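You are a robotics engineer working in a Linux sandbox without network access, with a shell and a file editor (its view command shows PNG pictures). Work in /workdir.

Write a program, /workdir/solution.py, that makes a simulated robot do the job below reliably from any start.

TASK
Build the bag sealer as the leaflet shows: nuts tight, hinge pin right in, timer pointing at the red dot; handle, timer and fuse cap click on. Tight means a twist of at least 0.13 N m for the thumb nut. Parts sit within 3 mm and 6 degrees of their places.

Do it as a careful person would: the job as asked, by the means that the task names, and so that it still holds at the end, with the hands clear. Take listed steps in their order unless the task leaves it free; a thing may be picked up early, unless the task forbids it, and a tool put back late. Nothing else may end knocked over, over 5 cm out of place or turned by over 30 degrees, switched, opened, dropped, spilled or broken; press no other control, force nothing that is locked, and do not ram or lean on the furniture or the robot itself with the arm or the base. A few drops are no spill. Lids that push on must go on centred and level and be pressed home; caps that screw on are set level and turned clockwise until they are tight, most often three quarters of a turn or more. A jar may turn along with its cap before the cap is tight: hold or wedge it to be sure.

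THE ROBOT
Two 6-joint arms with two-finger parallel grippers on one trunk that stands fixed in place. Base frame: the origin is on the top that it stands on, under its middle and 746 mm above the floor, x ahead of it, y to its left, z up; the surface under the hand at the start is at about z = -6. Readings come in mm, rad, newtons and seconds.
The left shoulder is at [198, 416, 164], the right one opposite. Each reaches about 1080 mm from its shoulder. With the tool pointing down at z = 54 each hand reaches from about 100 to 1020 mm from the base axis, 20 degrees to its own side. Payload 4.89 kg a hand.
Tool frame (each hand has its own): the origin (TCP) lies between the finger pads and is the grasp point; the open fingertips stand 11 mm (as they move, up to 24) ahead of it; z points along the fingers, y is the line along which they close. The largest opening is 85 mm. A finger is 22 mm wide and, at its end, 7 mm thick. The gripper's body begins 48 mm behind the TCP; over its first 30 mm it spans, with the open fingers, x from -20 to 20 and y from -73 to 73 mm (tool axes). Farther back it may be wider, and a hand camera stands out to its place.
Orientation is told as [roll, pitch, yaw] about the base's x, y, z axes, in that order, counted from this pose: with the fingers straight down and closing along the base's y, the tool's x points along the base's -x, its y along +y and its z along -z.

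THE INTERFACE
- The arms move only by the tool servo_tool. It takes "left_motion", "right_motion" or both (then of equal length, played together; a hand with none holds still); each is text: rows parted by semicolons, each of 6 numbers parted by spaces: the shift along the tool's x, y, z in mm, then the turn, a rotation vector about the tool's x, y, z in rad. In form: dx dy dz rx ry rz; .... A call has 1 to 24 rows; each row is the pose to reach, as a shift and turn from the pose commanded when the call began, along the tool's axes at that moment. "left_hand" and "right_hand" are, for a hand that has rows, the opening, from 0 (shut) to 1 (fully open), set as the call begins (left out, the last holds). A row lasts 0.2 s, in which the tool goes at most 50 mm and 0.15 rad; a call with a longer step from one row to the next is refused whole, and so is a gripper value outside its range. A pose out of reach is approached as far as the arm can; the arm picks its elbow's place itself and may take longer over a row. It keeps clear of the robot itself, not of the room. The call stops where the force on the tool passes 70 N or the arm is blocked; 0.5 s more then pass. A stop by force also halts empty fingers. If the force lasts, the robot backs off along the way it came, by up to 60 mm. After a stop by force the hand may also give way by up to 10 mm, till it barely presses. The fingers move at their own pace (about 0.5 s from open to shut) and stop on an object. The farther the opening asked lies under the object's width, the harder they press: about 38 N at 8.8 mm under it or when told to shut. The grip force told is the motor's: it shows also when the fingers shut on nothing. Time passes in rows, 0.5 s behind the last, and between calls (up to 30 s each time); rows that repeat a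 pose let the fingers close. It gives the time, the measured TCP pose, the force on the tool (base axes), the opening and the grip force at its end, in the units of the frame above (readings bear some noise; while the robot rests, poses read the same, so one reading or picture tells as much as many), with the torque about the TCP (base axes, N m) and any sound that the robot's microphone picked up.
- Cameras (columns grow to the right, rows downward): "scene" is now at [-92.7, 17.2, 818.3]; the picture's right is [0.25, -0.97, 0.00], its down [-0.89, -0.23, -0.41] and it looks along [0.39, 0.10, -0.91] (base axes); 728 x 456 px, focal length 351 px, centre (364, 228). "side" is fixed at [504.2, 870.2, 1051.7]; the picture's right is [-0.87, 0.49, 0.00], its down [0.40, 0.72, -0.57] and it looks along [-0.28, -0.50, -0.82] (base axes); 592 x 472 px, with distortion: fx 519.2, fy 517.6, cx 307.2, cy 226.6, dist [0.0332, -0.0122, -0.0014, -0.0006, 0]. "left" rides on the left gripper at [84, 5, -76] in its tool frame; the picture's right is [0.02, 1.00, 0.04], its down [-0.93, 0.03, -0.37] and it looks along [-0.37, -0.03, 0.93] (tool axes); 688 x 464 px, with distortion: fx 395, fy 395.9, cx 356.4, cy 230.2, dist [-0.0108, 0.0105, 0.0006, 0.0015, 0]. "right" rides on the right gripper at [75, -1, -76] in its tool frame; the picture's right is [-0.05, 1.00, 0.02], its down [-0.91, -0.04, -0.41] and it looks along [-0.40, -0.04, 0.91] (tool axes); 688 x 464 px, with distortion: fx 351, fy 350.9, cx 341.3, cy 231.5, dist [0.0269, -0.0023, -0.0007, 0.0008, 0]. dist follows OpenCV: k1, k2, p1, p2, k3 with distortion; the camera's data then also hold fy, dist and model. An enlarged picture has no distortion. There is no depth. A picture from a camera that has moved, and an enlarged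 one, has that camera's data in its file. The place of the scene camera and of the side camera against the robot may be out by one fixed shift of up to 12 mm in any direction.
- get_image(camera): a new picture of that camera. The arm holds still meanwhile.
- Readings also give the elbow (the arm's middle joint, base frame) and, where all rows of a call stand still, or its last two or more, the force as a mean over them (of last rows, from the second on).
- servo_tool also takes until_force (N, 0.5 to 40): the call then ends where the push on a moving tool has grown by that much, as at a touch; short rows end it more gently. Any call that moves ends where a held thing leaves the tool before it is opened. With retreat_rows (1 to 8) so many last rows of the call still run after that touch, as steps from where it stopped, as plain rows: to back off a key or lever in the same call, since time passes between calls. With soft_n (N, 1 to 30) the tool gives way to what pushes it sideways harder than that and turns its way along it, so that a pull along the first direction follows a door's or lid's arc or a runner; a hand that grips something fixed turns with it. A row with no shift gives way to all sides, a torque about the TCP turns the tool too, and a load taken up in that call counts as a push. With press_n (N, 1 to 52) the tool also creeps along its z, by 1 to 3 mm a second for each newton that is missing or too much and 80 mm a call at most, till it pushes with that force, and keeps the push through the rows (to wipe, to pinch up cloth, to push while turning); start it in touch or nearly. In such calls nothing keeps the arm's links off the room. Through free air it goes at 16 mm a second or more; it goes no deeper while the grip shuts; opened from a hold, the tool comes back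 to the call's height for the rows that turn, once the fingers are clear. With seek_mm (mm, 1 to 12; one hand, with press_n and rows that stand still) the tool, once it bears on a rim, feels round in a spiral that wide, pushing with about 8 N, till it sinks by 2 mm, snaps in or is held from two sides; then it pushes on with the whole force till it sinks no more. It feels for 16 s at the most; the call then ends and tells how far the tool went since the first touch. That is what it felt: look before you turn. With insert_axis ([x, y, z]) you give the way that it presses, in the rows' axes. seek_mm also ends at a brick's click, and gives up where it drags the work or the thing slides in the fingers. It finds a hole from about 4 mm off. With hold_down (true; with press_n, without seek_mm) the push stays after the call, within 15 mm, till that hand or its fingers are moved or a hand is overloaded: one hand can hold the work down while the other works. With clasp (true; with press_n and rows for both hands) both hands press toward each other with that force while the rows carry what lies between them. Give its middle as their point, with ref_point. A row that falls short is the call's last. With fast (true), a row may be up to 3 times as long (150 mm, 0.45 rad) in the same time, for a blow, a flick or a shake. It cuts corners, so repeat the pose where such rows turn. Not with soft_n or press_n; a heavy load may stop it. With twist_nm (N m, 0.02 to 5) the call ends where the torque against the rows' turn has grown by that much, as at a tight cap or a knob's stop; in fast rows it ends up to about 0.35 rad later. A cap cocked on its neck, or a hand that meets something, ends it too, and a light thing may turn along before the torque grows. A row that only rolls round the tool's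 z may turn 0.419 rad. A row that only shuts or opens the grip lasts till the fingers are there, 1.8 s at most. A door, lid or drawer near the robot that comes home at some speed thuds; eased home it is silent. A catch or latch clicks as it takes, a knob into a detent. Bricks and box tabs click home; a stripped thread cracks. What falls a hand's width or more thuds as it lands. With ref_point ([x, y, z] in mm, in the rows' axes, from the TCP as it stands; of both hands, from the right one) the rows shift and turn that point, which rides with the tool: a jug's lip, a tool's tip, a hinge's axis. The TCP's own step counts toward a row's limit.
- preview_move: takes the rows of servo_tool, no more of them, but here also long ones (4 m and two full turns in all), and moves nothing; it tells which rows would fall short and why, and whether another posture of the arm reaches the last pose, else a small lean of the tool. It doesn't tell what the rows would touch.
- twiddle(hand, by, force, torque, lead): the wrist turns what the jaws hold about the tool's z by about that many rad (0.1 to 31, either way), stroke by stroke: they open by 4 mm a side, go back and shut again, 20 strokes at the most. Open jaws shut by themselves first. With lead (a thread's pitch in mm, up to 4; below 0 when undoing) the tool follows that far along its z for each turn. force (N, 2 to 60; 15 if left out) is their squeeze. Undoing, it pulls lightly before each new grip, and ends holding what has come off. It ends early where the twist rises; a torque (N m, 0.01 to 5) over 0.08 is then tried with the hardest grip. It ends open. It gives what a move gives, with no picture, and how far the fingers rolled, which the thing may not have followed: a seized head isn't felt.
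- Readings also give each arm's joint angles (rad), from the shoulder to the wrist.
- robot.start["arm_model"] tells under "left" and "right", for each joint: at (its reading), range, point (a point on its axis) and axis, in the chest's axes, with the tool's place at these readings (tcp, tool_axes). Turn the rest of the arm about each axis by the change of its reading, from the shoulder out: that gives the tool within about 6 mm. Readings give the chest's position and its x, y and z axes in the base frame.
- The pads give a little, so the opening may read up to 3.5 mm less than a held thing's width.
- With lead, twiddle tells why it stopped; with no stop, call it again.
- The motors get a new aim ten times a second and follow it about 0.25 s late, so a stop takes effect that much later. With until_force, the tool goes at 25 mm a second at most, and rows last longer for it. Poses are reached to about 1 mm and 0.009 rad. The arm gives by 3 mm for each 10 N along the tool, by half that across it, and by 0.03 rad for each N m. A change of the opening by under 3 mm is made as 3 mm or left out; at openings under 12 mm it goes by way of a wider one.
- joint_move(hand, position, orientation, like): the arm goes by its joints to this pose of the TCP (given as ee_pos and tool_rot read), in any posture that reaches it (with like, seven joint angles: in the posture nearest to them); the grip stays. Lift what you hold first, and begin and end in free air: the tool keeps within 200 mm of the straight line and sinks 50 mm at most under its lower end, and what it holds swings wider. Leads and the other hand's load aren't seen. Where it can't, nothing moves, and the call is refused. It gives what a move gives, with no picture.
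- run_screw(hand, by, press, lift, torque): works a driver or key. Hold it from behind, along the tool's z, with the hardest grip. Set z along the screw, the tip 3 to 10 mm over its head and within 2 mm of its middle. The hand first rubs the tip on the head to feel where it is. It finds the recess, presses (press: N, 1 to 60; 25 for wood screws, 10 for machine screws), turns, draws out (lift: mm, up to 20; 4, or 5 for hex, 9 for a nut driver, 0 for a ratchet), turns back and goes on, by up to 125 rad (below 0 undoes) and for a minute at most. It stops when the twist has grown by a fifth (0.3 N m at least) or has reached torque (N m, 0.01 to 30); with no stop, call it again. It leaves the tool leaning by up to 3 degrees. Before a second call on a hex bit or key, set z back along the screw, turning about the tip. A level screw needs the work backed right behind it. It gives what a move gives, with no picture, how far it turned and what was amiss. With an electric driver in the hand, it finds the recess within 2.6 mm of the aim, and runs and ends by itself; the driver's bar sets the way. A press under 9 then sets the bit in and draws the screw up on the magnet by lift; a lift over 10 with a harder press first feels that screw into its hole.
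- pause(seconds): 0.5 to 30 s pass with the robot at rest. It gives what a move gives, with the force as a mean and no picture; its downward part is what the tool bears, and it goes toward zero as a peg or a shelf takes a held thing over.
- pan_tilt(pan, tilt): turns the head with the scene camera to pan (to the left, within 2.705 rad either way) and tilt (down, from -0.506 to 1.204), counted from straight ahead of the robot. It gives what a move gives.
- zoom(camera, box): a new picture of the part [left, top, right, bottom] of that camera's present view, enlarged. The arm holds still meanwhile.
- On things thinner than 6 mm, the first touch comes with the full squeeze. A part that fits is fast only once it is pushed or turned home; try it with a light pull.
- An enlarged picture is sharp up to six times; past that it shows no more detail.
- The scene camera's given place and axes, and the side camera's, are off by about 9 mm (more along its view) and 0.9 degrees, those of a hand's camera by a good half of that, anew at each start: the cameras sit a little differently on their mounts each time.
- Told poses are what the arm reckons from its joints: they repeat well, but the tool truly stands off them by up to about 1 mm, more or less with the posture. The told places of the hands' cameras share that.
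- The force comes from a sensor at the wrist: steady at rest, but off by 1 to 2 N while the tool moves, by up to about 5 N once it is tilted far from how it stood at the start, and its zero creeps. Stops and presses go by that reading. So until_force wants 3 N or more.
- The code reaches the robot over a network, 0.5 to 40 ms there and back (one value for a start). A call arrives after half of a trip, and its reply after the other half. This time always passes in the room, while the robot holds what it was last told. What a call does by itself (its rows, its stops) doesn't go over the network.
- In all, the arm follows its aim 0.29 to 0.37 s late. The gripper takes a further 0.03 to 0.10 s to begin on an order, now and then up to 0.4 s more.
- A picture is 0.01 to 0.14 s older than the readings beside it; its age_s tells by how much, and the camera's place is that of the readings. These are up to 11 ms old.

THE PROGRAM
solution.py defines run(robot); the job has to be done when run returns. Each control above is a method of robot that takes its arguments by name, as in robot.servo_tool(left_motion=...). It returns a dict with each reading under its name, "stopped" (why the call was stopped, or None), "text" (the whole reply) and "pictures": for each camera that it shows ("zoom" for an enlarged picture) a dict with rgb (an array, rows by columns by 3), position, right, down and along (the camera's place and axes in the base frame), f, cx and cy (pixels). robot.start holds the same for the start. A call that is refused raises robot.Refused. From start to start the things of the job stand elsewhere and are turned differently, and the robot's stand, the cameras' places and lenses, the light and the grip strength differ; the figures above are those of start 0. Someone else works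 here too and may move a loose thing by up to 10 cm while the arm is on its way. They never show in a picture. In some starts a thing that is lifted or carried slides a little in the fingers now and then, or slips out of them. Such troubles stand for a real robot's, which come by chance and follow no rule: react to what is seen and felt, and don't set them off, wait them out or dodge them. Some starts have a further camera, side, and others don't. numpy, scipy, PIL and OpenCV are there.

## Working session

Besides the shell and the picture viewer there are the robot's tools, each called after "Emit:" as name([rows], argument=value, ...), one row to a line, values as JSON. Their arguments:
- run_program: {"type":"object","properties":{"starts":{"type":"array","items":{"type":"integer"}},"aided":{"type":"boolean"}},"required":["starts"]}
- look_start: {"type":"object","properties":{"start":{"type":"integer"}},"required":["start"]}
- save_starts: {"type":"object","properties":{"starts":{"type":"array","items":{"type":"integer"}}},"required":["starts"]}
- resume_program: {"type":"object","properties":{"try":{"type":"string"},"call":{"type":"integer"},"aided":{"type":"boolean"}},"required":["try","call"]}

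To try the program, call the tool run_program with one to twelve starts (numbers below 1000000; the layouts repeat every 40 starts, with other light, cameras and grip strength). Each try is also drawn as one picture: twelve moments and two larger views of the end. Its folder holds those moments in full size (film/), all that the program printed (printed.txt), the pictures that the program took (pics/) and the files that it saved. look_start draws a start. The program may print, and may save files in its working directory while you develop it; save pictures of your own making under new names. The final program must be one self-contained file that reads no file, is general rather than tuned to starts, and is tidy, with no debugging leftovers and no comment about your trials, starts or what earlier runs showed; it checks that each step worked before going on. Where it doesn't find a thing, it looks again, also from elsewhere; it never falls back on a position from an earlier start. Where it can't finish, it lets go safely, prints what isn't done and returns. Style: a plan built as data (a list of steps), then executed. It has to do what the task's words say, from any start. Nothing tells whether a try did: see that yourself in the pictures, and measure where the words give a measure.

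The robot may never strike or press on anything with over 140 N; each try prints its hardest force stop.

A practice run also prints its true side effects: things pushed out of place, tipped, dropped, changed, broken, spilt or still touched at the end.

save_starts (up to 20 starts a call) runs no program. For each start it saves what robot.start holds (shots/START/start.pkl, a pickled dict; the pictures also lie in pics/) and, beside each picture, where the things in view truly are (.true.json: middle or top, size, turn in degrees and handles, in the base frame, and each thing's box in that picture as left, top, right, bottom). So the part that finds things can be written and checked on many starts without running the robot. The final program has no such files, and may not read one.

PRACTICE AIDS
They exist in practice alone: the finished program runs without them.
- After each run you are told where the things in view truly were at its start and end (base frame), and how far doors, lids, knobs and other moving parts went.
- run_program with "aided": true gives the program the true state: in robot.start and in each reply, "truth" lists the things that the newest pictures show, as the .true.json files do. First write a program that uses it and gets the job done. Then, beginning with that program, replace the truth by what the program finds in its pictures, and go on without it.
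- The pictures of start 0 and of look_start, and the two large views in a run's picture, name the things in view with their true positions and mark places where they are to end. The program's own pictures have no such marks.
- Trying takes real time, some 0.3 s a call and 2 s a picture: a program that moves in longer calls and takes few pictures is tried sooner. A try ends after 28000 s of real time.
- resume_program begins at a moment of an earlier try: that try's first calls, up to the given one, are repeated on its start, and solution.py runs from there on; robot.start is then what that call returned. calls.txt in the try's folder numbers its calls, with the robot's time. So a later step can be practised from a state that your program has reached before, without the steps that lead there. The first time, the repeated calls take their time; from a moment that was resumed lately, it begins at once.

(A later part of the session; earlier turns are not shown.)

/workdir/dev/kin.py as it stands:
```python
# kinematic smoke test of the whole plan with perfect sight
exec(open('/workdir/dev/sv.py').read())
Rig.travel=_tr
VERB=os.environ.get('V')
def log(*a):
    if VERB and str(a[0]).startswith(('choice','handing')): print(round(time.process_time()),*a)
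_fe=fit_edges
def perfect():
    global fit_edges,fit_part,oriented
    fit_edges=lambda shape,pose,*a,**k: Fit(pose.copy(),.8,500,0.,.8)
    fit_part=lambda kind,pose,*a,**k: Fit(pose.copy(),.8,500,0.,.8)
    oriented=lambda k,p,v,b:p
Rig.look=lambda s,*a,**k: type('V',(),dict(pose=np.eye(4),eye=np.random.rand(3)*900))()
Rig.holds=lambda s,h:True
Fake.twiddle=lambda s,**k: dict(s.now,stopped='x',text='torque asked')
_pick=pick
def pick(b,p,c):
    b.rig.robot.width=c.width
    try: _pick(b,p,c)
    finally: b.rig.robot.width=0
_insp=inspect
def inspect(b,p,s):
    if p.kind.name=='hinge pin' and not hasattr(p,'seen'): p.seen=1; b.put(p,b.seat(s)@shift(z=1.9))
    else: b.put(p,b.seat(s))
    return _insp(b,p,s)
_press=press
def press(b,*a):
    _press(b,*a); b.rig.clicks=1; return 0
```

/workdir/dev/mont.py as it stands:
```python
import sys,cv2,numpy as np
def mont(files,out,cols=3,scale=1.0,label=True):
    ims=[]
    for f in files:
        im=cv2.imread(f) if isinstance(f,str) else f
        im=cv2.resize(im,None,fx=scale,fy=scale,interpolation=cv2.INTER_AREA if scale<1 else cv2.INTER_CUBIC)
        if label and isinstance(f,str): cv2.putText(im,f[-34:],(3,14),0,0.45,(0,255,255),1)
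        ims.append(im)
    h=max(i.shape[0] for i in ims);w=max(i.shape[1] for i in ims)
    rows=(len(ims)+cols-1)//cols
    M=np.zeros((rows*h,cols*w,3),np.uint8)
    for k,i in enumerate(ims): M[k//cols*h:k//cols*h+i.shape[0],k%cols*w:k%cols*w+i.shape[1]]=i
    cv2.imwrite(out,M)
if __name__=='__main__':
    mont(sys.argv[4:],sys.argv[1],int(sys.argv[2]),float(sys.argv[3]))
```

```bash
cd /workdir; ls runs | tail -40 | tr '\n' ' '; echo; grep -c greys solution.py; grep -c proud solution.py; wc -l solution.py src/*.py; cat dev/mk.sh; ls -la solution.py src
```

```text
013_start3 013_start5 013_start6 013_start7 015_start201 015_start205 015_start206 015_start207 015_start208 015_start210 015_start212 015_start214 015_start217 015_start219 015_start237 015_start239 016_start240 016_start242 016_start244 016_start245 016_start249 016_start253 016_start255 016_start256 016_start258 016_start259 016_start277 016_start279 019_start240 019_start253 019_start300 019_start301 019_start302 019_start303 019_start306 019_start307 019_start309 019_start310 019_start311 019_start312 
0
0
  2486 solution.py
   133 src/a_geometry.py
   123 src/b_shapes.py
   215 src/c_views.py
    70 src/d_parts.py
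   132 src/e_arms.py
   335 src/f_rig.py
   205 src/g_bench.py
   152 src/h_calibrate.py
    92 src/i_measure.py
   276 src/i_search.py
   254 src/j_grasp.py
   192 src/k_fit.py
   126 src/l_secure.py
   119 src/y_plan.py
  4910 total
#!/bin/bash
# usage: mk.sh tailfile   (dev build)
cd /workdir; (for f in src/[a-y]_*.py; do cat $f; echo; echo; done; cat dev/dbg.py; for f in "$@"; do cat dev/$f; done) > solution.py; python3 -m py_compile solution.py
-rw-r--r-- 1 agent agent 124778 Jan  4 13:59 solution.py

src:
total 156
drwxr-xr-x  2 agent agent  4096 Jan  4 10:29 .
drwxr-xr-x 10 agent agent  4096 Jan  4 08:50 ..
-rw-r--r--  1 agent agent  3285 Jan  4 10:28 a_geometry.py
-rw-r--r--  1 agent agent  5347 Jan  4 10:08 b_shapes.py
-rw-r--r--  1 agent agent 10207 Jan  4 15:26 c_views.py
-rw-r--r--  1 agent agent  3399 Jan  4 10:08 d_parts.py
-rw-r--r--  1 agent agent  6874 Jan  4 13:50 e_arms.py
-rw-r--r--  1 agent agent 17670 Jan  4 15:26 f_rig.py
-rw-r--r--  1 agent agent  9816 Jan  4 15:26 g_bench.py
-rw-r--r--  1 agent agent  8178 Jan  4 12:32 h_calibrate.py
-rw-r--r--  1 agent agent  5065 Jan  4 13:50 i_measure.py
-rw-r--r--  1 agent agent 16734 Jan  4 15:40 i_search.py
-rw-r--r--  1 agent agent 14211 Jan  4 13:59 j_grasp.py
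-rw-r--r--  1 agent agent 10220 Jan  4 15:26 k_fit.py
-rw-r--r--  1 agent agent  6445 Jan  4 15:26 l_secure.py
-rw-r--r--  1 agent agent  5341 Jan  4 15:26 y_plan.py
```

```bash
cd /workdir; cat src/k_fit.py
```

```text
# ---------------------------------------------------------------- watching the work with both cameras

def watch(bench, hand, kind, pose, poses):
    """Put the other hand's camera where it sees the part at this pose from another side than the working hand's."""
    rig, watcher = bench.rig, OTHER[hand]
    needed, foci = rig.sweep(hand, [rig.pose(hand), *poses]), apply(pose, kind.foci)
    points = (foci[:, None] + circle(3 * EZ, EZ, 9, 6)[0]).reshape(-1, 3)
    blinds, bulk = [(finger_shape(rig.gap(hand), 0), poses[0]), (bench.shape, bench.body)], rig.bulk(hand, joints_for(hand, poses[0]))
    centre, own_eye = foci.mean(0), place_of(poses[0] @ rig.mount(hand))
    options = []
    for view in [rig.pose(watcher)] + [rig.aimed(watcher, centre, distance, yaw, pitch) for distance in (230, 300, 400)
                                       for yaw in np.arange(16) * PI / 8 for pitch in (-0.3, -0.55)]:
        joints, eye = joints_for(watcher, view), place_of(view @ rig.mount(watcher))
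        if joints is not None:
            seen = rig.frames(watcher, view, points) & in_sight(eye, points, blinds + [(finger_shape(FULL_GAP, 4), view)], bulk)
            spread = norm(np.cross(*unit(np.array([eye - centre, own_eye - centre]) @ pose[:3, :3] * (kind.round, 1, 1))))
            effort = np.abs(joints - rig.joints(watcher)).max()
            cost = norm(eye - centre) / 1500 + 0.04 * effort + 0.05 * (effort > 0.02) + 0.4 * max(joints[0] - 0.55, 0)
            options.append((seen.mean() * min(spread, 0.85) - cost, view))
    for _, view in sorted(options, key=lambda option: -option[0]):
        if rig.ease(watcher, [view]) > 12 and ball_gap(rig.balls(watcher, joints_for(watcher, view)), needed) > 32:
            clear, way, _ = rig.route(watcher, view, needed)
            if clear >= 0:
                rig.follow(watcher, way, FULL_GAP, settle=1)
                return
    rig.make_way(watcher, needed)


def both_views(bench, hand, part):
    """Close-ups of a part on or over the body by both cameras, which the body itself brings into agreement."""
    rig, views = bench.rig, []
    bench.body[2, 3] = bench.height
    for eye, slack in ((OTHER[hand], (3, 3, 1, 0.002, 0.002, 0.008)), (hand, (0.6, 0.6, 0.25, 0, 0, 0.0007))):
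        if not rig.frames(eye, rig.pose(eye), apply(bench.pose(part), [part.kind.shape.middle])).all():
            continue
        own = close_ups(bench, eye, part.kind, bench.pose(part), 12) + [rig.look(eye, bench.on_body(LANDMARKS), 30)]
        fit = fit_edges(bench.shape, bench.body, own, slack, (3, 1.5, 0.8, 0.5, 0.35), 1.0, bench.things()[1:])
        log("  body", eye, fit.score, fit.count, offset(bench.body, fit.pose) * (1, 1, 1, 57, 57, 57))  # DEV
        if fit.score < (0.45 if fit.count > 500 else 0.33) and fit.count > 100:
            bench.body = find_body(bench, OTHER[hand])
            bench.refresh()
            raise Trouble("the body no longer stands where it stood")
        if eye == hand:
            bench.body = fit.pose
        else:
            moved, play = offset(bench.body, fit.pose) * (1, 1, 0, 0, 0, 1), np.array([0.8, 0.8, 0, 0, 0, 0.0025])
            bench.body = nudged(bench.body, moved - np.clip(moved, -play, play))
        for view in own:
            view.pose = bench.body @ inverse(fit.pose) @ view.pose
        views += own
    return views


def follow_base(bench, base, views):
    """Note how the fitted part that is to take another has shifted within its play."""
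    pose = bench.pose(base)
    fit = fit_edges(base.kind.shape, pose, views, (1, 2, 1, 0, 0.004, 0.008), (3, 1.5, 0.8, 0.5, 0.35), 1.0,
                    bench.things(but=base), pose[:3, :3])
    log("  base", fit.score, fit.count, offset(pose, fit.pose) * (1, 1, 1, 57, 57, 57))  # DEV
    if fit.score > 0.45:
        bench.put(base, fit.pose)


def measure(bench, part, step, guesses=()):
    """See where the part is, in the fingers or on the body: near where it was or a guess has it. Tells whether it shows."""
    kind, views = part.kind, both_views(bench, part.hand, part)
    if step.on:
        follow_base(bench, bench.base(step), views)
    pose, tool, blinds = bench.pose(part), bench.rig.pose(part.hand), bench.things(but=part)
    fit = fit_held(kind, [pose, *guesses], tool, views, blinds)
    if views and norm(views[0].eye - views[-1].eye) < 20:      # one camera alone does not tell the distance
        ray = unit(apply(pose, kind.shape.middle) - views[0].eye)
        fit.pose = shift(*-(offset(pose, fit.pose)[:3] @ ray) * ray) @ fit.pose
    axes = tool[:3, :3]  # DEV
    log("  part", fit.score, fit.weakest, fit.count, np.r_[offset(pose, fit.pose)[:3] @ axes, 57 * offset(pose, fit.pose)[3:] @ axes], fit.sag)  # DEV
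    if fit.score > 0.35:
        part.sag = fit.sag
        bench.put(part, oriented(kind, fit.pose, views, blinds))
    return fit.score > 0.35


def nearest_twin(kind, pose):
    return max(kind.twins, key=lambda twin: np.trace(inverse(twin) @ pose))


def misfit(bench, part, step):
    """How the part stands off its seat: how far sideways and how high at the worst of its foci, and by what turn."""
    local = inverse(bench.seat(step)) @ bench.pose(part)
    twin = nearest_twin(part.kind, local)
    shifts = apply(local, sagged(part.kind.foci, part.sag)) - apply(twin, part.kind.foci)
    angles = turn_of(local @ inverse(twin)) * (1, 1, not part.kind.spins)
    log("  misfit", shifts.ravel(), np.degrees(angles))  # DEV
    return norm(shifts[:, :2]).max(), shifts[:, 2].max(), angles


def inspect(bench, part, step, proud=1.3):
    """Look how a part that has been let go sits; if it seems askew or more than so much proud, look anew from elsewhere."""
    rig, seat, pose = bench.rig, bench.seat(step), bench.pose(part)
    middle = apply(pose, part.kind.shape.middle)
    over = (middle - apply(seat, part.kind.shape.middle)) @ seat[:3, 2]
    guesses = [seat @ nearest_twin(part.kind, inverse(seat) @ pose)]
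    guesses += [shift(*-sunk * seat[:3, 2]) @ pose for sunk in np.arange(over - 4, 2, -4)]
    if part.hand and rig.gap(part.hand) > 5 and norm(place_of(rig.pose(part.hand)) - middle) < 100 and (
            measure(bench, part, step, guesses)):
        aside, high, angles = misfit(bench, part, step)
        if aside < 2 and high < proud and norm(angles) < 0.06:
            return aside, high, angles
    part.hand = look_down(bench, middle, 200 if part.kind.round else 260)
    watch(bench, part.hand, part.kind, pose, [rig.pose(part.hand)])
    if not measure(bench, part, step, [pose, *guesses]):
        bench.forget(part)
        raise Trouble("it does not show where it should be")
    return misfit(bench, part, step)


# ---------------------------------------------------------------- setting a part in

FINE, FINE_ROUND = (0.22, 0.22, 0.6, 0.003, 0.003, 0.0018), (0.25, 0.25, 0.35, 0.006, 0.006, 0.006)
OVER_ALL = 112.0        # a height that clears all of the body


def set_in(bench, part, step, twin):
    """Carry the held part to its seat, line it up by sight, lower it till it bears or the fingers must stop, and let go."""
    rig, hand, kind = bench.rig, part.carrier, part.kind
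    part.hand = hand

    def seated(height):
        return bench.seat(step) @ shift(z=height) @ twin

    def tool(height):
        return seated(height) @ inverse(part.local)

    def height():
        return (place_of(rig.pose(hand)) - place_of(tool(0))) @ axis

    def lower(goal):
        return rig.push(hand, (goal - height()) * axis, 5) if height() > goal + 0.7 else 0.0

    def sight():
        expected = tool(0)
        if not measure(bench, part, step):
            raise Trouble("it does not show in the fingers")
        if norm(offset(expected, tool(0))[3:]) > 0.12:
            raise Trouble("it has swung in the fingers")

    entry, axis = step.entry * bench.scale, bench.seat(step)[:3, 2]
    hover = entry + step.margin
    rig.travel(hand, raised(tool(hover), max(bench.on_body(OVER_ALL * EZ)[2] - seated(hover)[2, 3], 20)), then=[tool(0)], settle=0)
    watch(bench, hand, kind, seated(hover), [tool(hover), tool(0), raised(tool(0), 70)])
    sight()
    rig.move(hand, tool(hover + max(part.sag, 0)), stride=12, settle=1)
    sight()
    short = seating(bench, step, hand, part.local, rig.gap(hand), twins=[twin])[2]
    if short is None:
        raise Trouble("it has slid in the fingers")
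    short, hover = np.clip(short - 1, 0, step.safe * bench.scale), hover + max(part.sag, 0)
    rig.land(hand, tool(hover), place_of(seated(hover)), FINE_ROUND if kind.round else FINE)
    if kind.shape.limp:
        lower(entry + part.sag - 2)
        rig.wiggle(hand, -2 * axis)
    if lower(short) > 2.5 and height() > step.bears + 2.5:
        log("STUCK", step.name, height())  # DEV
        rig.wiggle(hand, -1.2 * axis)
        if lower(short) > 2.5 and height() > step.bears + 2.5:
            stuck = height()
            rig.move(hand, tool(hover), stride=8)
            raise Trouble(f"it bears {stuck:.0f} mm short of its seat")
    log("SET IN", step.name, "short", short, "height", height())  # DEV
    if step.push:
        rig.bear(hand, -axis, step.push, lambda: rig.clicks > 0 or height() < short + 1)
        log("PUSHED", height(), rig.clicks)  # DEV
    if step.slide:
        rig.push(hand, step.slide * bench.body[:3, 0], 4, 1.2)
    let_go(bench, part, "body")


def deliver(bench, part, step):
    """Seat the held part; if its grip does not allow that or has failed twice, pass it on or lay it down."""
    rig, hand = bench.rig, part.carrier
    part.tries += 1
    if part.tries <= 3:
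        twin = seating(bench, step, hand, part.local, rig.gap(hand))[1]
        if twin is not None:
            return set_in(bench, part, step, twin)
        places = [place for place in EXCHANGES if rig.dice.random() * part.tries < 1]
        _, pose, choice = handing(bench, step, hand, part.local, rig.gap(hand), places=places)
        log("handing", None if pose is None else (place_of(pose), yaw_of(pose), choice.cost))  # DEV
        if choice:
            giving = pose @ inverse(part.local)
            rig.travel(hand, giving, then=[giving @ shift(z=-70)])
            return pick(bench, part, choice)
    set_down(bench, part, step)
```

```bash
cd /workdir; cat src/l_secure.py src/y_plan.py
```

```text
# ---------------------------------------------------------------- making a part fast

def reach(bench, part, poses, gap, turns=(0,)):
    """Bring a hand to 25 mm over the handiest of these tool poses, from which it must be free to make the turns."""
    rig, things = bench.rig, bench.things(but=part)
    options = []
    for hand, pose in itertools.product(HANDS, poses):
        work = [pose @ turn(angle * EZ) for angle in turns]
        cost = posture_cost(rig, hand, work) + crowding_cost(clearance(apply(raised(pose, 1), hand_points(gap)), things))
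        if cost < np.inf:
            options.append((cost + 3 * np.abs(joints_for(hand, pose) - rig.joints(hand)).max() + 4 * (hand != part.hand), hand, work))
    if not options:
        raise Trouble("neither hand can get at it on the body")
    _, part.hand, work = min(options, key=lambda option: option[0])
    here, over = rig.pose(part.hand), raised(work[0], 25)
    if norm(offset(here, over) * (1, 1, 0, 60, 60, 20)) < 15:
        rig.make_way(OTHER[part.hand], rig.sweep(part.hand, [over, *work]))
        rig.move(part.hand, over, gap, settle=2)
    else:
        rig.travel(part.hand, over, gap, then=work)
    return work[0]


def press(bench, part, point, force, done=lambda height: False):
    """Press straight down on the point with shut fingers; tells how high over it they bear."""
    rig = bench.rig
    pose = reach(bench, part, [tool_pose(point + tip_depth(0) * EZ, yaw_of(bench.body) + yaw) for yaw in np.arange(12) * PI / 6], 0)

    def height():
        return rig.pose(part.hand)[2, 3] - pose[2, 3]

    rig.land(part.hand, raised(pose, 25), point, (0.4, 0.4, 2, 0.01, 0.01, 0.1))
    rig.push(part.hand, -28 * EZ, 6, 3.0)
    rig.bear(part.hand, -EZ, force, lambda: height() < -3 or done(height()))
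    borne = height()
    log("PRESS", force, borne, rig.clicks)  # DEV
    rig.move(part.hand, raised(pose, 32), stride=16)
    return borne


def require(bench, part, holds, complaint):
    """A part that does not sit as it should counts as loose again, to be taken off and set anew."""
    if not holds:
        bench.put(part, bench.pose(part), "table")
        raise Trouble(complaint)


def bed(bench, part, step):
    """See that a long part lies flat in its place; where there is doubt, press its ends down and feel their height."""
    aside, high, _ = inspect(bench, part, step)
    if aside > 2 or high > 1.3 or part.kind.shape.limp:
        require(bench, part, aside < 6, f"it lies {aside:.0f} mm beside its place")
        ends = apply(bench.seat(step), bench.scale * np.array(step.top) * [(1, 1, 1), (-1, 1, 1)])
        high = max(press(bench, part, end, 10) for end in ends)
        require(bench, part, high < 1.6, f"an end stands {high:.1f} mm high")
        aside, high, _ = inspect(bench, part, step)
        require(bench, part, aside < 3 and high < 3, f"it lies {aside:.1f} mm aside and {high:.1f} mm high")


def screw(bench, part, step):
    """Run the nut down its stud till the twist tells that it is tight."""
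    rig, width = bench.rig, part.kind.grasps[0].width
    aside, high, _ = inspect(bench, part, step, step.bears + 2)
    require(bench, part, aside < 2.5 and high < step.bears + 3, "it does not sit on its stud")
    place = apply(bench.seat(step), (0, 0, 4.2 + tip_depth(width)))
    pose = reach(bench, part, [tool_pose(place, yaw) for yaw in np.arange(24) * PI / 12], opened(width, 10), np.linspace(0, 2.7, 7))
    for _ in range(8):
        rolled = rig.joints(part.hand)[5] - joints_for(part.hand, pose)[5]
        if abs(rolled) > 2.5:
            rig.move(part.hand, pose @ mirrored(part.hand, turn(rolled / 2 * EZ)))
        rig.land(part.hand, pose, place_of(bench.seat(step)), (0.35, 0.35, 0.6, 0.006, 0.006, 0.1))
        reply = rig.call("twiddle", hand=part.hand, by=10.4, force=20, torque=NUT_TORQUE, lead=0.8)
        rig.aims[part.hand] = rig.pose(part.hand)
        log("TW", reply["stopped"], rig.joints(part.hand)[5])  # DEV
        if reply["stopped"] or "\nstopped" in reply["text"]:
            break
    rig.grip(part.hand, opened(width, 12))
    rig.move(part.hand, raised(rig.aims[part.hand], 35), stride=12)
    high = inspect(bench, part, step)[1]
    if "torque asked" not in reply["text"] or high > 2:
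        raise Trouble(f"it is not tight, and stands {high:.1f} mm high")


def sink(bench, part, step):
    """Press the fuse down into its holder."""
    aside, high, angles = inspect(bench, part, step, step.bears + 2)
    require(bench, part, aside < 2.5 and norm(angles) < 0.2, "it does not stand in its holder")
    top = apply(bench.seat(step), bench.scale * np.array(step.top))
    for force in (36, 48, 56):
        high = press(bench, part, top, force, lambda height: height < 0.5)
        bench.put(part, raised(bench.seat(step), high))
        if high < 1.5:
            return
    log("FUSE HIGH", high)  # DEV


def click(bench, part, step):
    """Press the part on till it clicks."""
    rig = bench.rig
    aside, high, angles = inspect(bench, part, step, step.bears + 2)
    if rig.clicks <= 0 or high > 1.5:
        require(bench, part, aside < 2.5 and norm(angles[:2]) < 0.2 and abs(angles[2]) < 0.06, "it is not set on straight")
        top = apply(bench.seat(step), bench.scale * np.array(step.top))
        press(bench, part, top, 60, lambda height: rig.clicks > 0 and height < 1.2)
        aside, high, angles = inspect(bench, part, step)
    if rig.clicks <= 0 or high > 2:
        raise Trouble(f"it has not clicked on, and stands {high:.1f} mm high")
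    require(bench, part, aside < 2.5 and norm(angles) < 0.09, "it has clicked on askew")


def drive(bench, part, step):
    """Push the pin right in with the side of the shut fingers."""
    rig = bench.rig
    aside, out, _ = inspect(bench, part, step, step.safe)
    require(bench, part, aside < 3, "it does not stick in its hole")
    if out > 0.8:
        seat = bench.seat(step)
        place = apply(seat, bench.scale * np.array(step.top) + (0, 0, 11 + out + 5)) + (tip_depth(0) - 7) * EZ
        yaw = np.arctan2(seat[1, 2], seat[0, 2])
        pose = reach(bench, part, [tool_pose(place, yaw), tool_pose(place, yaw + PI)], 0)
        rig.move(part.hand, pose, stride=12)
        rig.push(part.hand, -(out + 7) * seat[:3, 2], 5, 1.0)
        rig.follow(part.hand, [pose, raised(pose, 35)])
        out = inspect(bench, part, step)[1]
    if out > 1.5:
        raise Trouble(f"it stands {out:.1f} mm out")
# ---------------------------------------------------------------- the plan

NUT_TORQUE = 0.2        # N m; the task asks for 0.13 at least
MOST_MOVES = 24         # for one step


@dataclass(eq=False)
class Step:
    name: str
    seat: np.ndarray        # the part's pose on the body, or on the part named by on; it goes in against its z axis
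    secure: object          # what makes it fast and checks it, once it is let go
    top: tuple              # where it may be pressed
    entry: float            # at this height over its seat it first meets what takes it
    safe: float             # up to this height it may be let go
    bears: float = 0.0      # at this height it stops unless it is pushed or turned
    margin: float = 4.0     # how far over the entry it is lined up
    push: float = 0.0       # N with which it is pushed on while in the fingers
    slide: float = 0.0      # how far it is slid along the body, up to a stop
    on: str = None


PLAN = [
    Step("insulating bar", shift(-24, 20, 51), bed, (80, 0, 12), entry=7, safe=6.3, margin=7),
    Step("heating strip", shift(-24, 20, 63), bed, (84, 0, 1), entry=7, safe=5.8),
    Step("non-stick cover", shift(-24, 20, 58), bed, (72, 0, 7), entry=17, safe=8, margin=5),
    *[Step("clamp strip", shift(-24, y, 59), bed, (54, 0, 6), entry=16, safe=13) for y in (-5, 45)],
    *[Step("thumb nut", shift(x, y, 65), screw, (0, 0, 12), entry=10, safe=7, bears=5) for x, y in STUDS],
    Step("ceramic fuse", shift(-127, -44, 58), sink, (0, 0, 32), entry=17, safe=12, bears=15, push=22),
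    Step("fuse cap", shift(-127, -44, 70), click, (0, 0, 24), entry=20, safe=10, bears=9, margin=10, push=18),
    Step("timer knob", level((-24, -39, 59), PI), click, (0, 0, 17), entry=11.2, safe=7, bears=1.5),
    Step("pressure arm", shift(-4.3, 20, 66), bed, (85, 0, 32), entry=36, safe=4, slide=3),
    Step("hinge pin", frame((125, 41.5, 87), EZ, -EY), drive, (0, 0, 52), entry=38, safe=12),
    Step("arm handle", shift(-111.5, 0, 32), click, (0, 0, 32), entry=12, safe=7, bears=1, push=18, on="pressure arm"),
]


def find(bench, step):
    """A loose part of the step's kind. One that has fallen right into its place counts as set in."""
    if bench.missing(step.name):
        search(bench, [step.name])
    if not bench.loose(step.name):
        corners = apply(bench.seat(step), bench.kinds[step.name].shape.corners)
        examine(bench, step.name, level((*corners.mean(0)[:2], corners[:, 2].min()), yaw_of(bench.body)))
    if not bench.loose(step.name):
        raise Trouble("it was not found")
    part = min(bench.loose(step.name), key=lambda part: misfit(bench, part, step)[0])
    aside, high, angles = misfit(bench, part, step)
    if aside < 2 and high < step.safe and norm(angles) < 0.1:
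        bench.put(part, bench.pose(part), "body")
    return part


def note_losses(bench):
    for hand in HANDS:
        if bench.held(hand) and not bench.rig.holds(hand):
            bench.forget(bench.held(hand))


def recover(bench, troubles):
    """Note what has been lost from the fingers; when troubles keep coming, begin afresh from waiting postures."""
    note_losses(bench)
    for hand in HANDS * (troubles > 1):
        with suppress(Trouble):
            bench.rig.withdraw(hand)
        note_losses(bench)


def carry_out(bench, step):
    """Do whatever the state of the step's part calls for next, till it is fast; tells whether that was reached."""
    part, troubles = None, []
    bench.rig.clicks = 0
    for _ in range(MOST_MOVES):
        try:
            stray = next((held for held in map(bench.held, HANDS) if held and held is not part), None)
            if stray:
                set_down(bench, stray)
            elif part not in bench.parts:
                part = find(bench, step)
            elif part.carrier == "table":
                fetch(bench, part, step)
            elif part.carrier in HANDS:
                deliver(bench, part, step)
            else:
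                step.secure(bench, part, step)
                return True
        except Trouble as trouble:
            print(f"{step.name}: {trouble}")
            troubles.append(str(trouble))
            recover(bench, len(troubles))
            if troubles.count(troubles[-1]) > (6 if part in bench.parts else 2):
                break
    return False


def clear_hands(rig, bench):
    """Lay down whatever is still held, and take both hands away from the work."""
    for hand in HANDS:
        with suppress(Trouble):
            if bench and bench.held(hand):
                set_down(bench, bench.held(hand))
        with suppress(Trouble):
            rig.withdraw(hand)


def run(robot):
    rig, bench, steps = Rig(robot), None, list(PLAN)
    try:
        TAG[0] = "cal"  # DEV
        bench = set_up(rig)
        TAG[0] = "survey"; _G.update(body=bench.body.copy(), scale=bench.scale, table=rig.table, leaflet=rig.leaflet)  # DEV
        search(bench, LOOKS)
        bench.boards.append(rig.clutter)
        log("MISSING", [n for n in LOOKS if bench.missing(n)]); _B.append(bench)  # DEV
        while steps and carry_out(bench, steps[0]):
            steps.pop(0)
    except Trouble as trouble:
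        print(trouble)
    clear_hands(rig, bench)
    print("Not done: " + ", ".join(step.name for step in steps) if steps else "The bag sealer is built.")
```

```bash
cd /workdir; cut -c1-220 runs/019_start240/log.txt | tail -60
```

```text
   #681 t=1073.8 servo hand=60.0 l n=2 p=[278.7,110.6,160.4] r=[0.499,0.049,0.704] F=[-0.7,0.8,0.9] T=[-0.13,-0.13,0.01] gap=60.0/0.1 
   pic 300 left [59, 5, 603, 371]
   pic 301 left [247, 6, 406, 113]
   pic 302 left [264, 294, 380, 372]
   #685 t=1075.7 servo l n=5 p=[228.0,143.3,131.8] r=[0.004,0.047,0.703] F=[-0.3,0.4,-0.5] T=[-0.05,-0.06,0.0] gap=60.0/0.1 
   pic 303 left [34, 49, 624, 447]
   pic 304 left [240, 47, 411, 163]
   pic 305 left [259, 371, 383, 454]
pick fit 0.909 0.852 0.797 826 [-2.15 -1.4  -7.47  2.08 -2.43 -0.01] z 47.455 sag 0.0
PRINT insulating bar: it lies otherwise than it seemed
   #689 t=1080.8 servo l n=20 p=[425.6,552.1,299.2] r=[-0.001,-0.003,0.696] F=[0.0,0.4,-0.7] T=[-0.04,-0.01,-0.01] gap=60.0/0.0 
choice insulating bar 35.797 left 22 (array([-28.,   0.,   8.]), array([ 0.,  0., -1.]))
   #690 t=1087.3 servo hand=60.0 l n=24 p=[316.8,126.1,175.8] r=[-0.417,0.11,-2.009] F=[-0.6,0.7,0.6] T=[-0.09,-0.1,0.01] gap=60.0/0.0 
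   #691 t=1089.2 servo hand=60.0 l n=6 p=[249.8,83.5,157.4] r=[-0.506,0.011,-2.435] F=[-0.9,1.0,0.8] T=[-0.15,-0.15,0.0] gap=60.0/0.1 
   pic 306 left [121, 0, 559, 295]
   pic 307 left [271, 216, 387, 294]
   #694 t=1091.0 servo l n=5 p=[222.7,139.6,127.7] r=[-0.003,0.009,-2.435] F=[-0.2,0.3,-0.3] T=[-0.03,-0.05,0.0] gap=60.0/0.0 
   pic 308 left [69, 0, 610, 365]
   pic 309 left [268, 288, 383, 365]
pick fit 0.896 0.863 0.866 556 [-0.48 -0.42  0.45 -0.03  0.04 -0.05] z 47.904 sag 0.0
   #697 t=1092.4 servo hand=22.0 l n=2 p=[222.2,138.8,79.5] r=[-0.003,0.009,-2.437] F=[0.0,0.3,-0.7] T=[-0.03,-0.02,0.0] gap=22.0/0.1 
   #698 t=1093.5 servo l n=2 p=[222.1,139.0,79.4] r=[-0.003,0.009,-2.437] F=[0.1,0.4,-0.7] T=[-0.06,0.0,-0.01] gap=22.0/0.1 
   #699 t=1094.6 servo l n=2 p=[221.8,138.5,79.8] r=[-0.002,0.007,-2.437] F=[-0.2,0.5,-0.7] T=[-0.08,-0.03,-0.01] gap=22.0/0.1 
   #700 t=1095.7 servo l n=2 p=[222.6,138.7,79.8] r=[-0.002,0.007,-2.437] F=[0.1,0.9,-0.7] T=[-0.11,0.0,0.0] gap=22.0/0.1 
   #701 t=1096.8 servo l n=2 p=[222.5,138.9,79.8] r=[-0.002,0.007,-2.437] F=[-0.1,0.4,-0.7] T=[-0.07,-0.04,-0.01] gap=22.0/0.0 
   #702 t=1097.9 servo l n=2 p=[221.7,138.2,79.8] r=[-0.002,0.009,-2.437] F=[0.2,0.7,-0.5] T=[-0.09,0.02,-0.01] gap=22.0/0.1 
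   #703 t=1099.0 servo l n=2 p=[222.7,137.7,79.7] r=[0.004,0.005,-2.435] F=[0.3,0.4,-1.1] T=[-0.06,0.02,0.0] gap=22.0/0.0 
   #704 t=1100.1 servo l n=2 p=[222.1,138.5,79.8] r=[0.004,0.007,-2.436] F=[0.1,0.5,-0.8] T=[-0.06,-0.01,-0.01] gap=22.0/0.1 
   #705 t=1101.2 servo l n=2 p=[222.3,138.4,79.8] r=[0.002,0.003,-2.435] F=[0.2,0.3,-0.4] T=[-0.04,0.0,-0.02] gap=22.0/0.1 
   #706 t=1102.4 servo until_force=4.5 l n=2 p=[222.4,138.4,73.8] r=[0.002,0.003,-2.435] F=[0.2,0.2,-0.3] T=[-0.02,0.02,0.0] gap=22.0/0.0 
   #707 t=1103.7 servo until_force=3.5 l n=2 p=[222.5,138.3,72.1] r=[0.002,0.003,-2.435] F=[0.3,0.4,-0.1] T=[-0.04,0.02,-0.01] gap=22.0/0.1 stopped in row 2 (left hand): the force on the tool changed by as much as was as
   #708 t=1105.2 servo hand=3.85 l n=3 p=[222.4,138.4,72.4] r=[0.0,0.003,-2.435] F=[0.5,0.1,-0.7] T=[-0.07,0.08,0.0] gap=13.2/31.8 
   #709 t=1107.3 servo until_force=9 l n=5 p=[222.2,138.6,108.1] r=[0.0,0.003,-2.435] F=[0.2,0.5,-1.6] T=[-0.08,0.02,-0.03] gap=13.2/32.2 
   #710 t=1112.9 servo l n=24 p=[264.6,173.1,130.6] r=[-0.002,0.002,0.565] F=[-0.5,0.3,-1.3] T=[-0.03,-0.11,-0.02] gap=13.2/32.2 
   #711 t=1113.8 servo l n=1 p=[266.4,174.9,130.3] r=[-0.002,0.0,0.7] F=[0.0,0.0,-1.2] T=[0.01,-0.03,-0.02] gap=13.2/31.6 
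   #712 t=1116.7 servo hand=85.0 r n=2 p=[489.0,-421.2,214.1] r=[0.003,0.353,0.529] F=[0.1,-0.6,0.3] T=[0.07,0.02,-0.01] gap=85.2/0.1 
   pic 310 left [0, 0, 688, 464]
   pic 311 left [239, 355, 401, 464]
   pic 312 left [0, 0, 688, 464]
  body left 0.613 1104 [-0.1   0.19  0.    0.    0.   -0.  ]
  part 0.933 0.911 411 [ 5.06  0.27 -1.05 -0.11 -1.73  0.15] 0.0
   #716 t=1118.8 servo l n=5 p=[269.7,178.9,85.0] r=[-0.003,0.026,0.702] F=[0.2,0.2,-0.7] T=[-0.04,0.01,-0.01] gap=13.2/32.3 
   pic 313 left [0, 0, 688, 464]
   pic 314 left [238, 353, 403, 464]
   pic 315 left [0, 0, 688, 464]
  body left 0.601 720 [-0.23  0.42  0.19  0.    0.   -0.02]
  part 0.912 0.882 452 [-4.3   0.24 -0.62 -0.06  2.4  -0.23] 0.0
   #720 t=1120.4 servo l n=2 p=[266.0,175.5,85.6] r=[-0.007,-0.01,0.701] F=[0.4,0.6,-1.0] T=[-0.07,0.03,-0.02] gap=13.2/32.5 
   #721 t=1121.5 servo l n=2 p=[266.2,175.4,85.4] r=[-0.002,-0.014,0.702] F=[0.1,0.9,-1.5] T=[-0.1,-0.01,-0.01] gap=13.2/32.5 
   #722 t=1122.6 servo l n=2 p=[265.8,175.6,85.1] r=[-0.002,-0.016,0.702] F=[0.4,0.2,-1.0] T=[-0.02,0.03,0.0] gap=13.2/31.8 
   #723 t=1123.7 servo l n=2 p=[266.5,175.2,85.7] r=[-0.002,-0.016,0.702] F=[-0.1,0.7,-1.2] T=[-0.09,-0.03,-0.01] gap=13.2/31.6 
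   #724 t=1124.8 servo l n=2 p=[266.5,175.2,85.1] r=[-0.002,-0.014,0.702] F=[-0.1,0.8,-1.3] T=[-0.09,-0.05,0.0] gap=13.2/31.4 
   #725 t=1125.9 servo l n=2 p=[266.0,175.0,85.6] r=[-0.002,-0.016,0.702] F=[0.0,0.4,-1.4] T=[-0.04,-0.02,-0.01] gap=13.2/32.7 
   #726 t=1127.8 servo until_force=5 l n=6 p=[265.9,175.1,74.6] r=[-0.002,-0.014,0.702] F=[-0.2,0.8,-0.5] T=[-0.12,0.03,-0.04] gap=13.2/32.1 
SET IN insulating bar short 2.991 height 2.956
   #727 t=1129.3 servo hand=20.0 l n=3 p=[265.9,175.1,74.6] r=[-0.002,-0.014,0.702] F=[-0.1,0.7,-0.6] T=[-0.09,-0.03,-0.01] gap=20.4/0.1 
   #728 t=1130.6 servo l n=3 p=[265.7,175.1,109.5] r=[-0.002,-0.014,0.702] F=[0.0,0.6,-1.1] T=[-0.07,-0.01,-0.02] gap=20.4/0.0 
   #729 t=1136.2 servo l n=24 p=[435.0,757.0,277.0] r=[-0.003,0.002,1.0] F=[-0.2,0.5,-0.6] T=[-0.04,-0.04,-0.01] gap=20.4/0.1 
PRINT Not done: insulating bar, heating strip, non-stick cover, clamp strip, clamp strip, thumb nut, thumb nut, thumb nut, thumb nut, ceramic fuse, fuse cap, timer knob, pressure arm, hinge pin, arm handle
real time 1705.364 cpu 252.624 MB 344.78
```

```bash
cd /workdir; grep -v '^   #' runs/019_start240/log.txt | cut -c1-160 | sed -n '/SET IN/,$p' | head -70; cat dev/pm.py
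```

```text
SET IN insulating bar short 5.953 height 6.098
   pic 176 left [0, 0, 685, 462]
   pic 177 left [250, 0, 412, 109]
   pic 178 left [243, 358, 399, 464]
   pic 179 left [0, 0, 688, 464]
  body left 0.726 1664 [0.11 0.31 0.1  0.   0.   0.02]
  part 0.938 0.791 616 [ 4.35  0.74  4.75 -0.11 -1.51  0.1 ] 0.0
  misfit [-4.77  0.31 -0.75 -4.83  0.16  3.65] [ 0.   -1.57 -0.05]
   pic 180 left [136, 85, 536, 354]
   pic 181 left [189, 79, 337, 178]
   pic 182 left [343, 267, 479, 359]
   pic 183 left [71, 103, 582, 448]
  body left 0.708 3317 [-0.06 -0.37  0.09  0.    0.    0.02]
  part 0.881 0.681 863 [ 0.4   0.7  -2.97 -0.77 -1.01 -0.38] 0.0
  misfit [-3.89  0.29  0.31 -4.1   0.41  8.44] [ 0.   -2.9   0.04]
PRESS 10 -0.811 0
PRESS 10 -0.711 0
   pic 184 left [138, 90, 544, 364]
   pic 185 left [192, 84, 341, 185]
   pic 186 left [349, 275, 487, 368]
   pic 187 left [73, 108, 587, 455]
  body left 0.735 3213 [ 0.05 -0.13  0.02  0.    0.    0.01]
  part 0.922 0.92 813 [-4.07  3.57 -1.8   4.11  5.14  1.5 ] 0.0
  misfit [ 2.55  0.13 10.14  2.18  0.26 -0.75] [-0.    3.89  0.04]
PRINT insulating bar: it lies 2.6 mm aside and 10.1 mm high
choice insulating bar 13.206 left 22 (array([0., 0., 8.]), array([ 0.,  0., -1.]))
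   pic 188 left [86, 0, 576, 330]
   pic 189 left [262, 251, 382, 331]
   pic 190 left [37, 0, 633, 402]
   pic 191 left [266, 0, 396, 88]
   pic 192 left [266, 328, 380, 406]
pick fit 0.883 0.854 0.709 659 [-0.81 -0.34 -5.52  2.38 -2.8   0.01] z 47.4 sag 0.0
PRINT insulating bar: it lies otherwise than it seemed
choice insulating bar 22.051 left 22 (array([0., 0., 8.]), array([ 0.,  0., -1.]))
   pic 193 left [86, 0, 577, 332]
   pic 194 left [263, 253, 380, 332]
   pic 195 left [34, 0, 634, 405]
   pic 196 left [265, 0, 396, 88]
   pic 197 left [265, 330, 382, 410]
pick fit 0.871 0.859 0.81 665 [-0.29 -0.3   0.16 -0.01  0.01 -0.02] z 47.561 sag 0.0
   pic 198 left [0, 0, 688, 464]
   pic 199 left [218, 0, 440, 150]
   pic 200 left [0, 0, 688, 464]
  body left 0.612 862 [ 0.06  0.18  0.06  0.    0.   -0.  ]
  part 0.965 0.965 349 [-0.15  0.32 -2.36 -0.12 -2.27  0.21] 0.0
   pic 201 left [0, 0, 688, 464]
   pic 202 left [223, 0, 440, 147]
   pic 203 left [0, 0, 688, 464]
  body left 0.643 1087 [-0.07 -0.04 -0.08  0.    0.   -0.03]
  part 0.95 0.95 359 [ 0.08  0.2   0.52 -0.12  0.87 -0.01] 0.0
SET IN insulating bar short 3.484 height 3.493
   pic 204 left [0, 0, 675, 455]
   pic 205 left [251, 0, 409, 106]
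   pic 206 left [239, 354, 402, 464]
   pic 207 left [0, 0, 688, 464]
  body left 0.765 1741 [-0.22  0.06  0.09  0.    0.    0.01]
  part 0.924 0.773 620 [ 0.04 -0.19  1.32  0.12  1.51 -0.15] 0.0
  misfit [-0.07 -0.33  4.31 -0.13 -0.15  0.03] [0.   1.52 0.06]
   pic 208 left [137, 90, 538, 360]
   pic 209 left [188, 83, 340, 185]
   pic 210 left [347, 274, 482, 364]
   pic 211 left [68, 104, 584, 452]
  body left 0.69 3345 [ 0.26 -0.32  0.03  0.    0.    0.02]
  part 0.922 0.92 792 [-0.58  1.49 -2.9   1.23  1.57  0.53] 0.0
  misfit [ 2.4  -0.08  9.72  2.09 -0.12 -0.34] [ 0.    3.59 -0.02]
PRESS 10 -0.853 0
PRESS 10 -0.953 0
   pic 212 left [135, 89, 536, 359]
   pic 213 left [185, 82, 340, 186]
   pic 214 left [347, 273, 481, 363]
# usage: pm.py cols scale run:idx,idx run:idx ...
import sys,glob,os
from mont import mont
fs=[]
for a in sys.argv[3:]:
    r,ids=a.split(':'); d=glob.glob('/workdir/runs/'+r)[0]
    L=sorted([f for f in glob.glob(d+'/pics/*.png') if not os.path.basename(f).startswith('000_')],key=lambda f:int(os.path.basename(f).split('_')[0]))
    fs+=[L[int(i)] for i in ids.split(',')]
mont(fs,'/tmp/m.png',int(sys.argv[1]),float(sys.argv[2]))
```

```bash
cd /workdir; grep PRINT runs/016_start240/log.txt | cut -c1-140 | head -8; grep -c "body right" runs/016_start240/log.txt runs/019_start240/log.txt; grep -n "PRINT" runs/019_start310/log.txt | cut -c1-140; grep -n "inspect" dev/t32.py dev/kin.py
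```

```text
PRINT clamp strip: it was not found
PRINT clamp strip: it was not found
PRINT clamp strip: it was not found
PRINT Not done: clamp strip, clamp strip, thumb nut, thumb nut, thumb nut, thumb nut, ceramic fuse, fuse cap, timer knob, pressure arm, hing
runs/016_start240/log.txt:11
runs/019_start240/log.txt:1
859:PRINT thumb nut: it bears 8 mm short of its seat
886:PRINT thumb nut: it bears 8 mm short of its seat
948:PRINT thumb nut: it does not come up
968:PRINT thumb nut: it does not come up
986:PRINT thumb nut: it does not come up
1004:PRINT thumb nut: it does not come up
1021:PRINT thumb nut: it does not come up
1041:PRINT thumb nut: it does not come up
1061:PRINT thumb nut: it does not come up
1066:PRINT Not done: thumb nut, thumb nut, thumb nut, ceramic fuse, fuse cap, timer knob, pressure arm, hinge pin, arm handle
dev/t32.py:21:_insp=inspect
dev/t32.py:22:def inspect(b,p,s):
dev/kin.py:21:_insp=inspect
dev/kin.py:22:def inspect(b,p,s):
```

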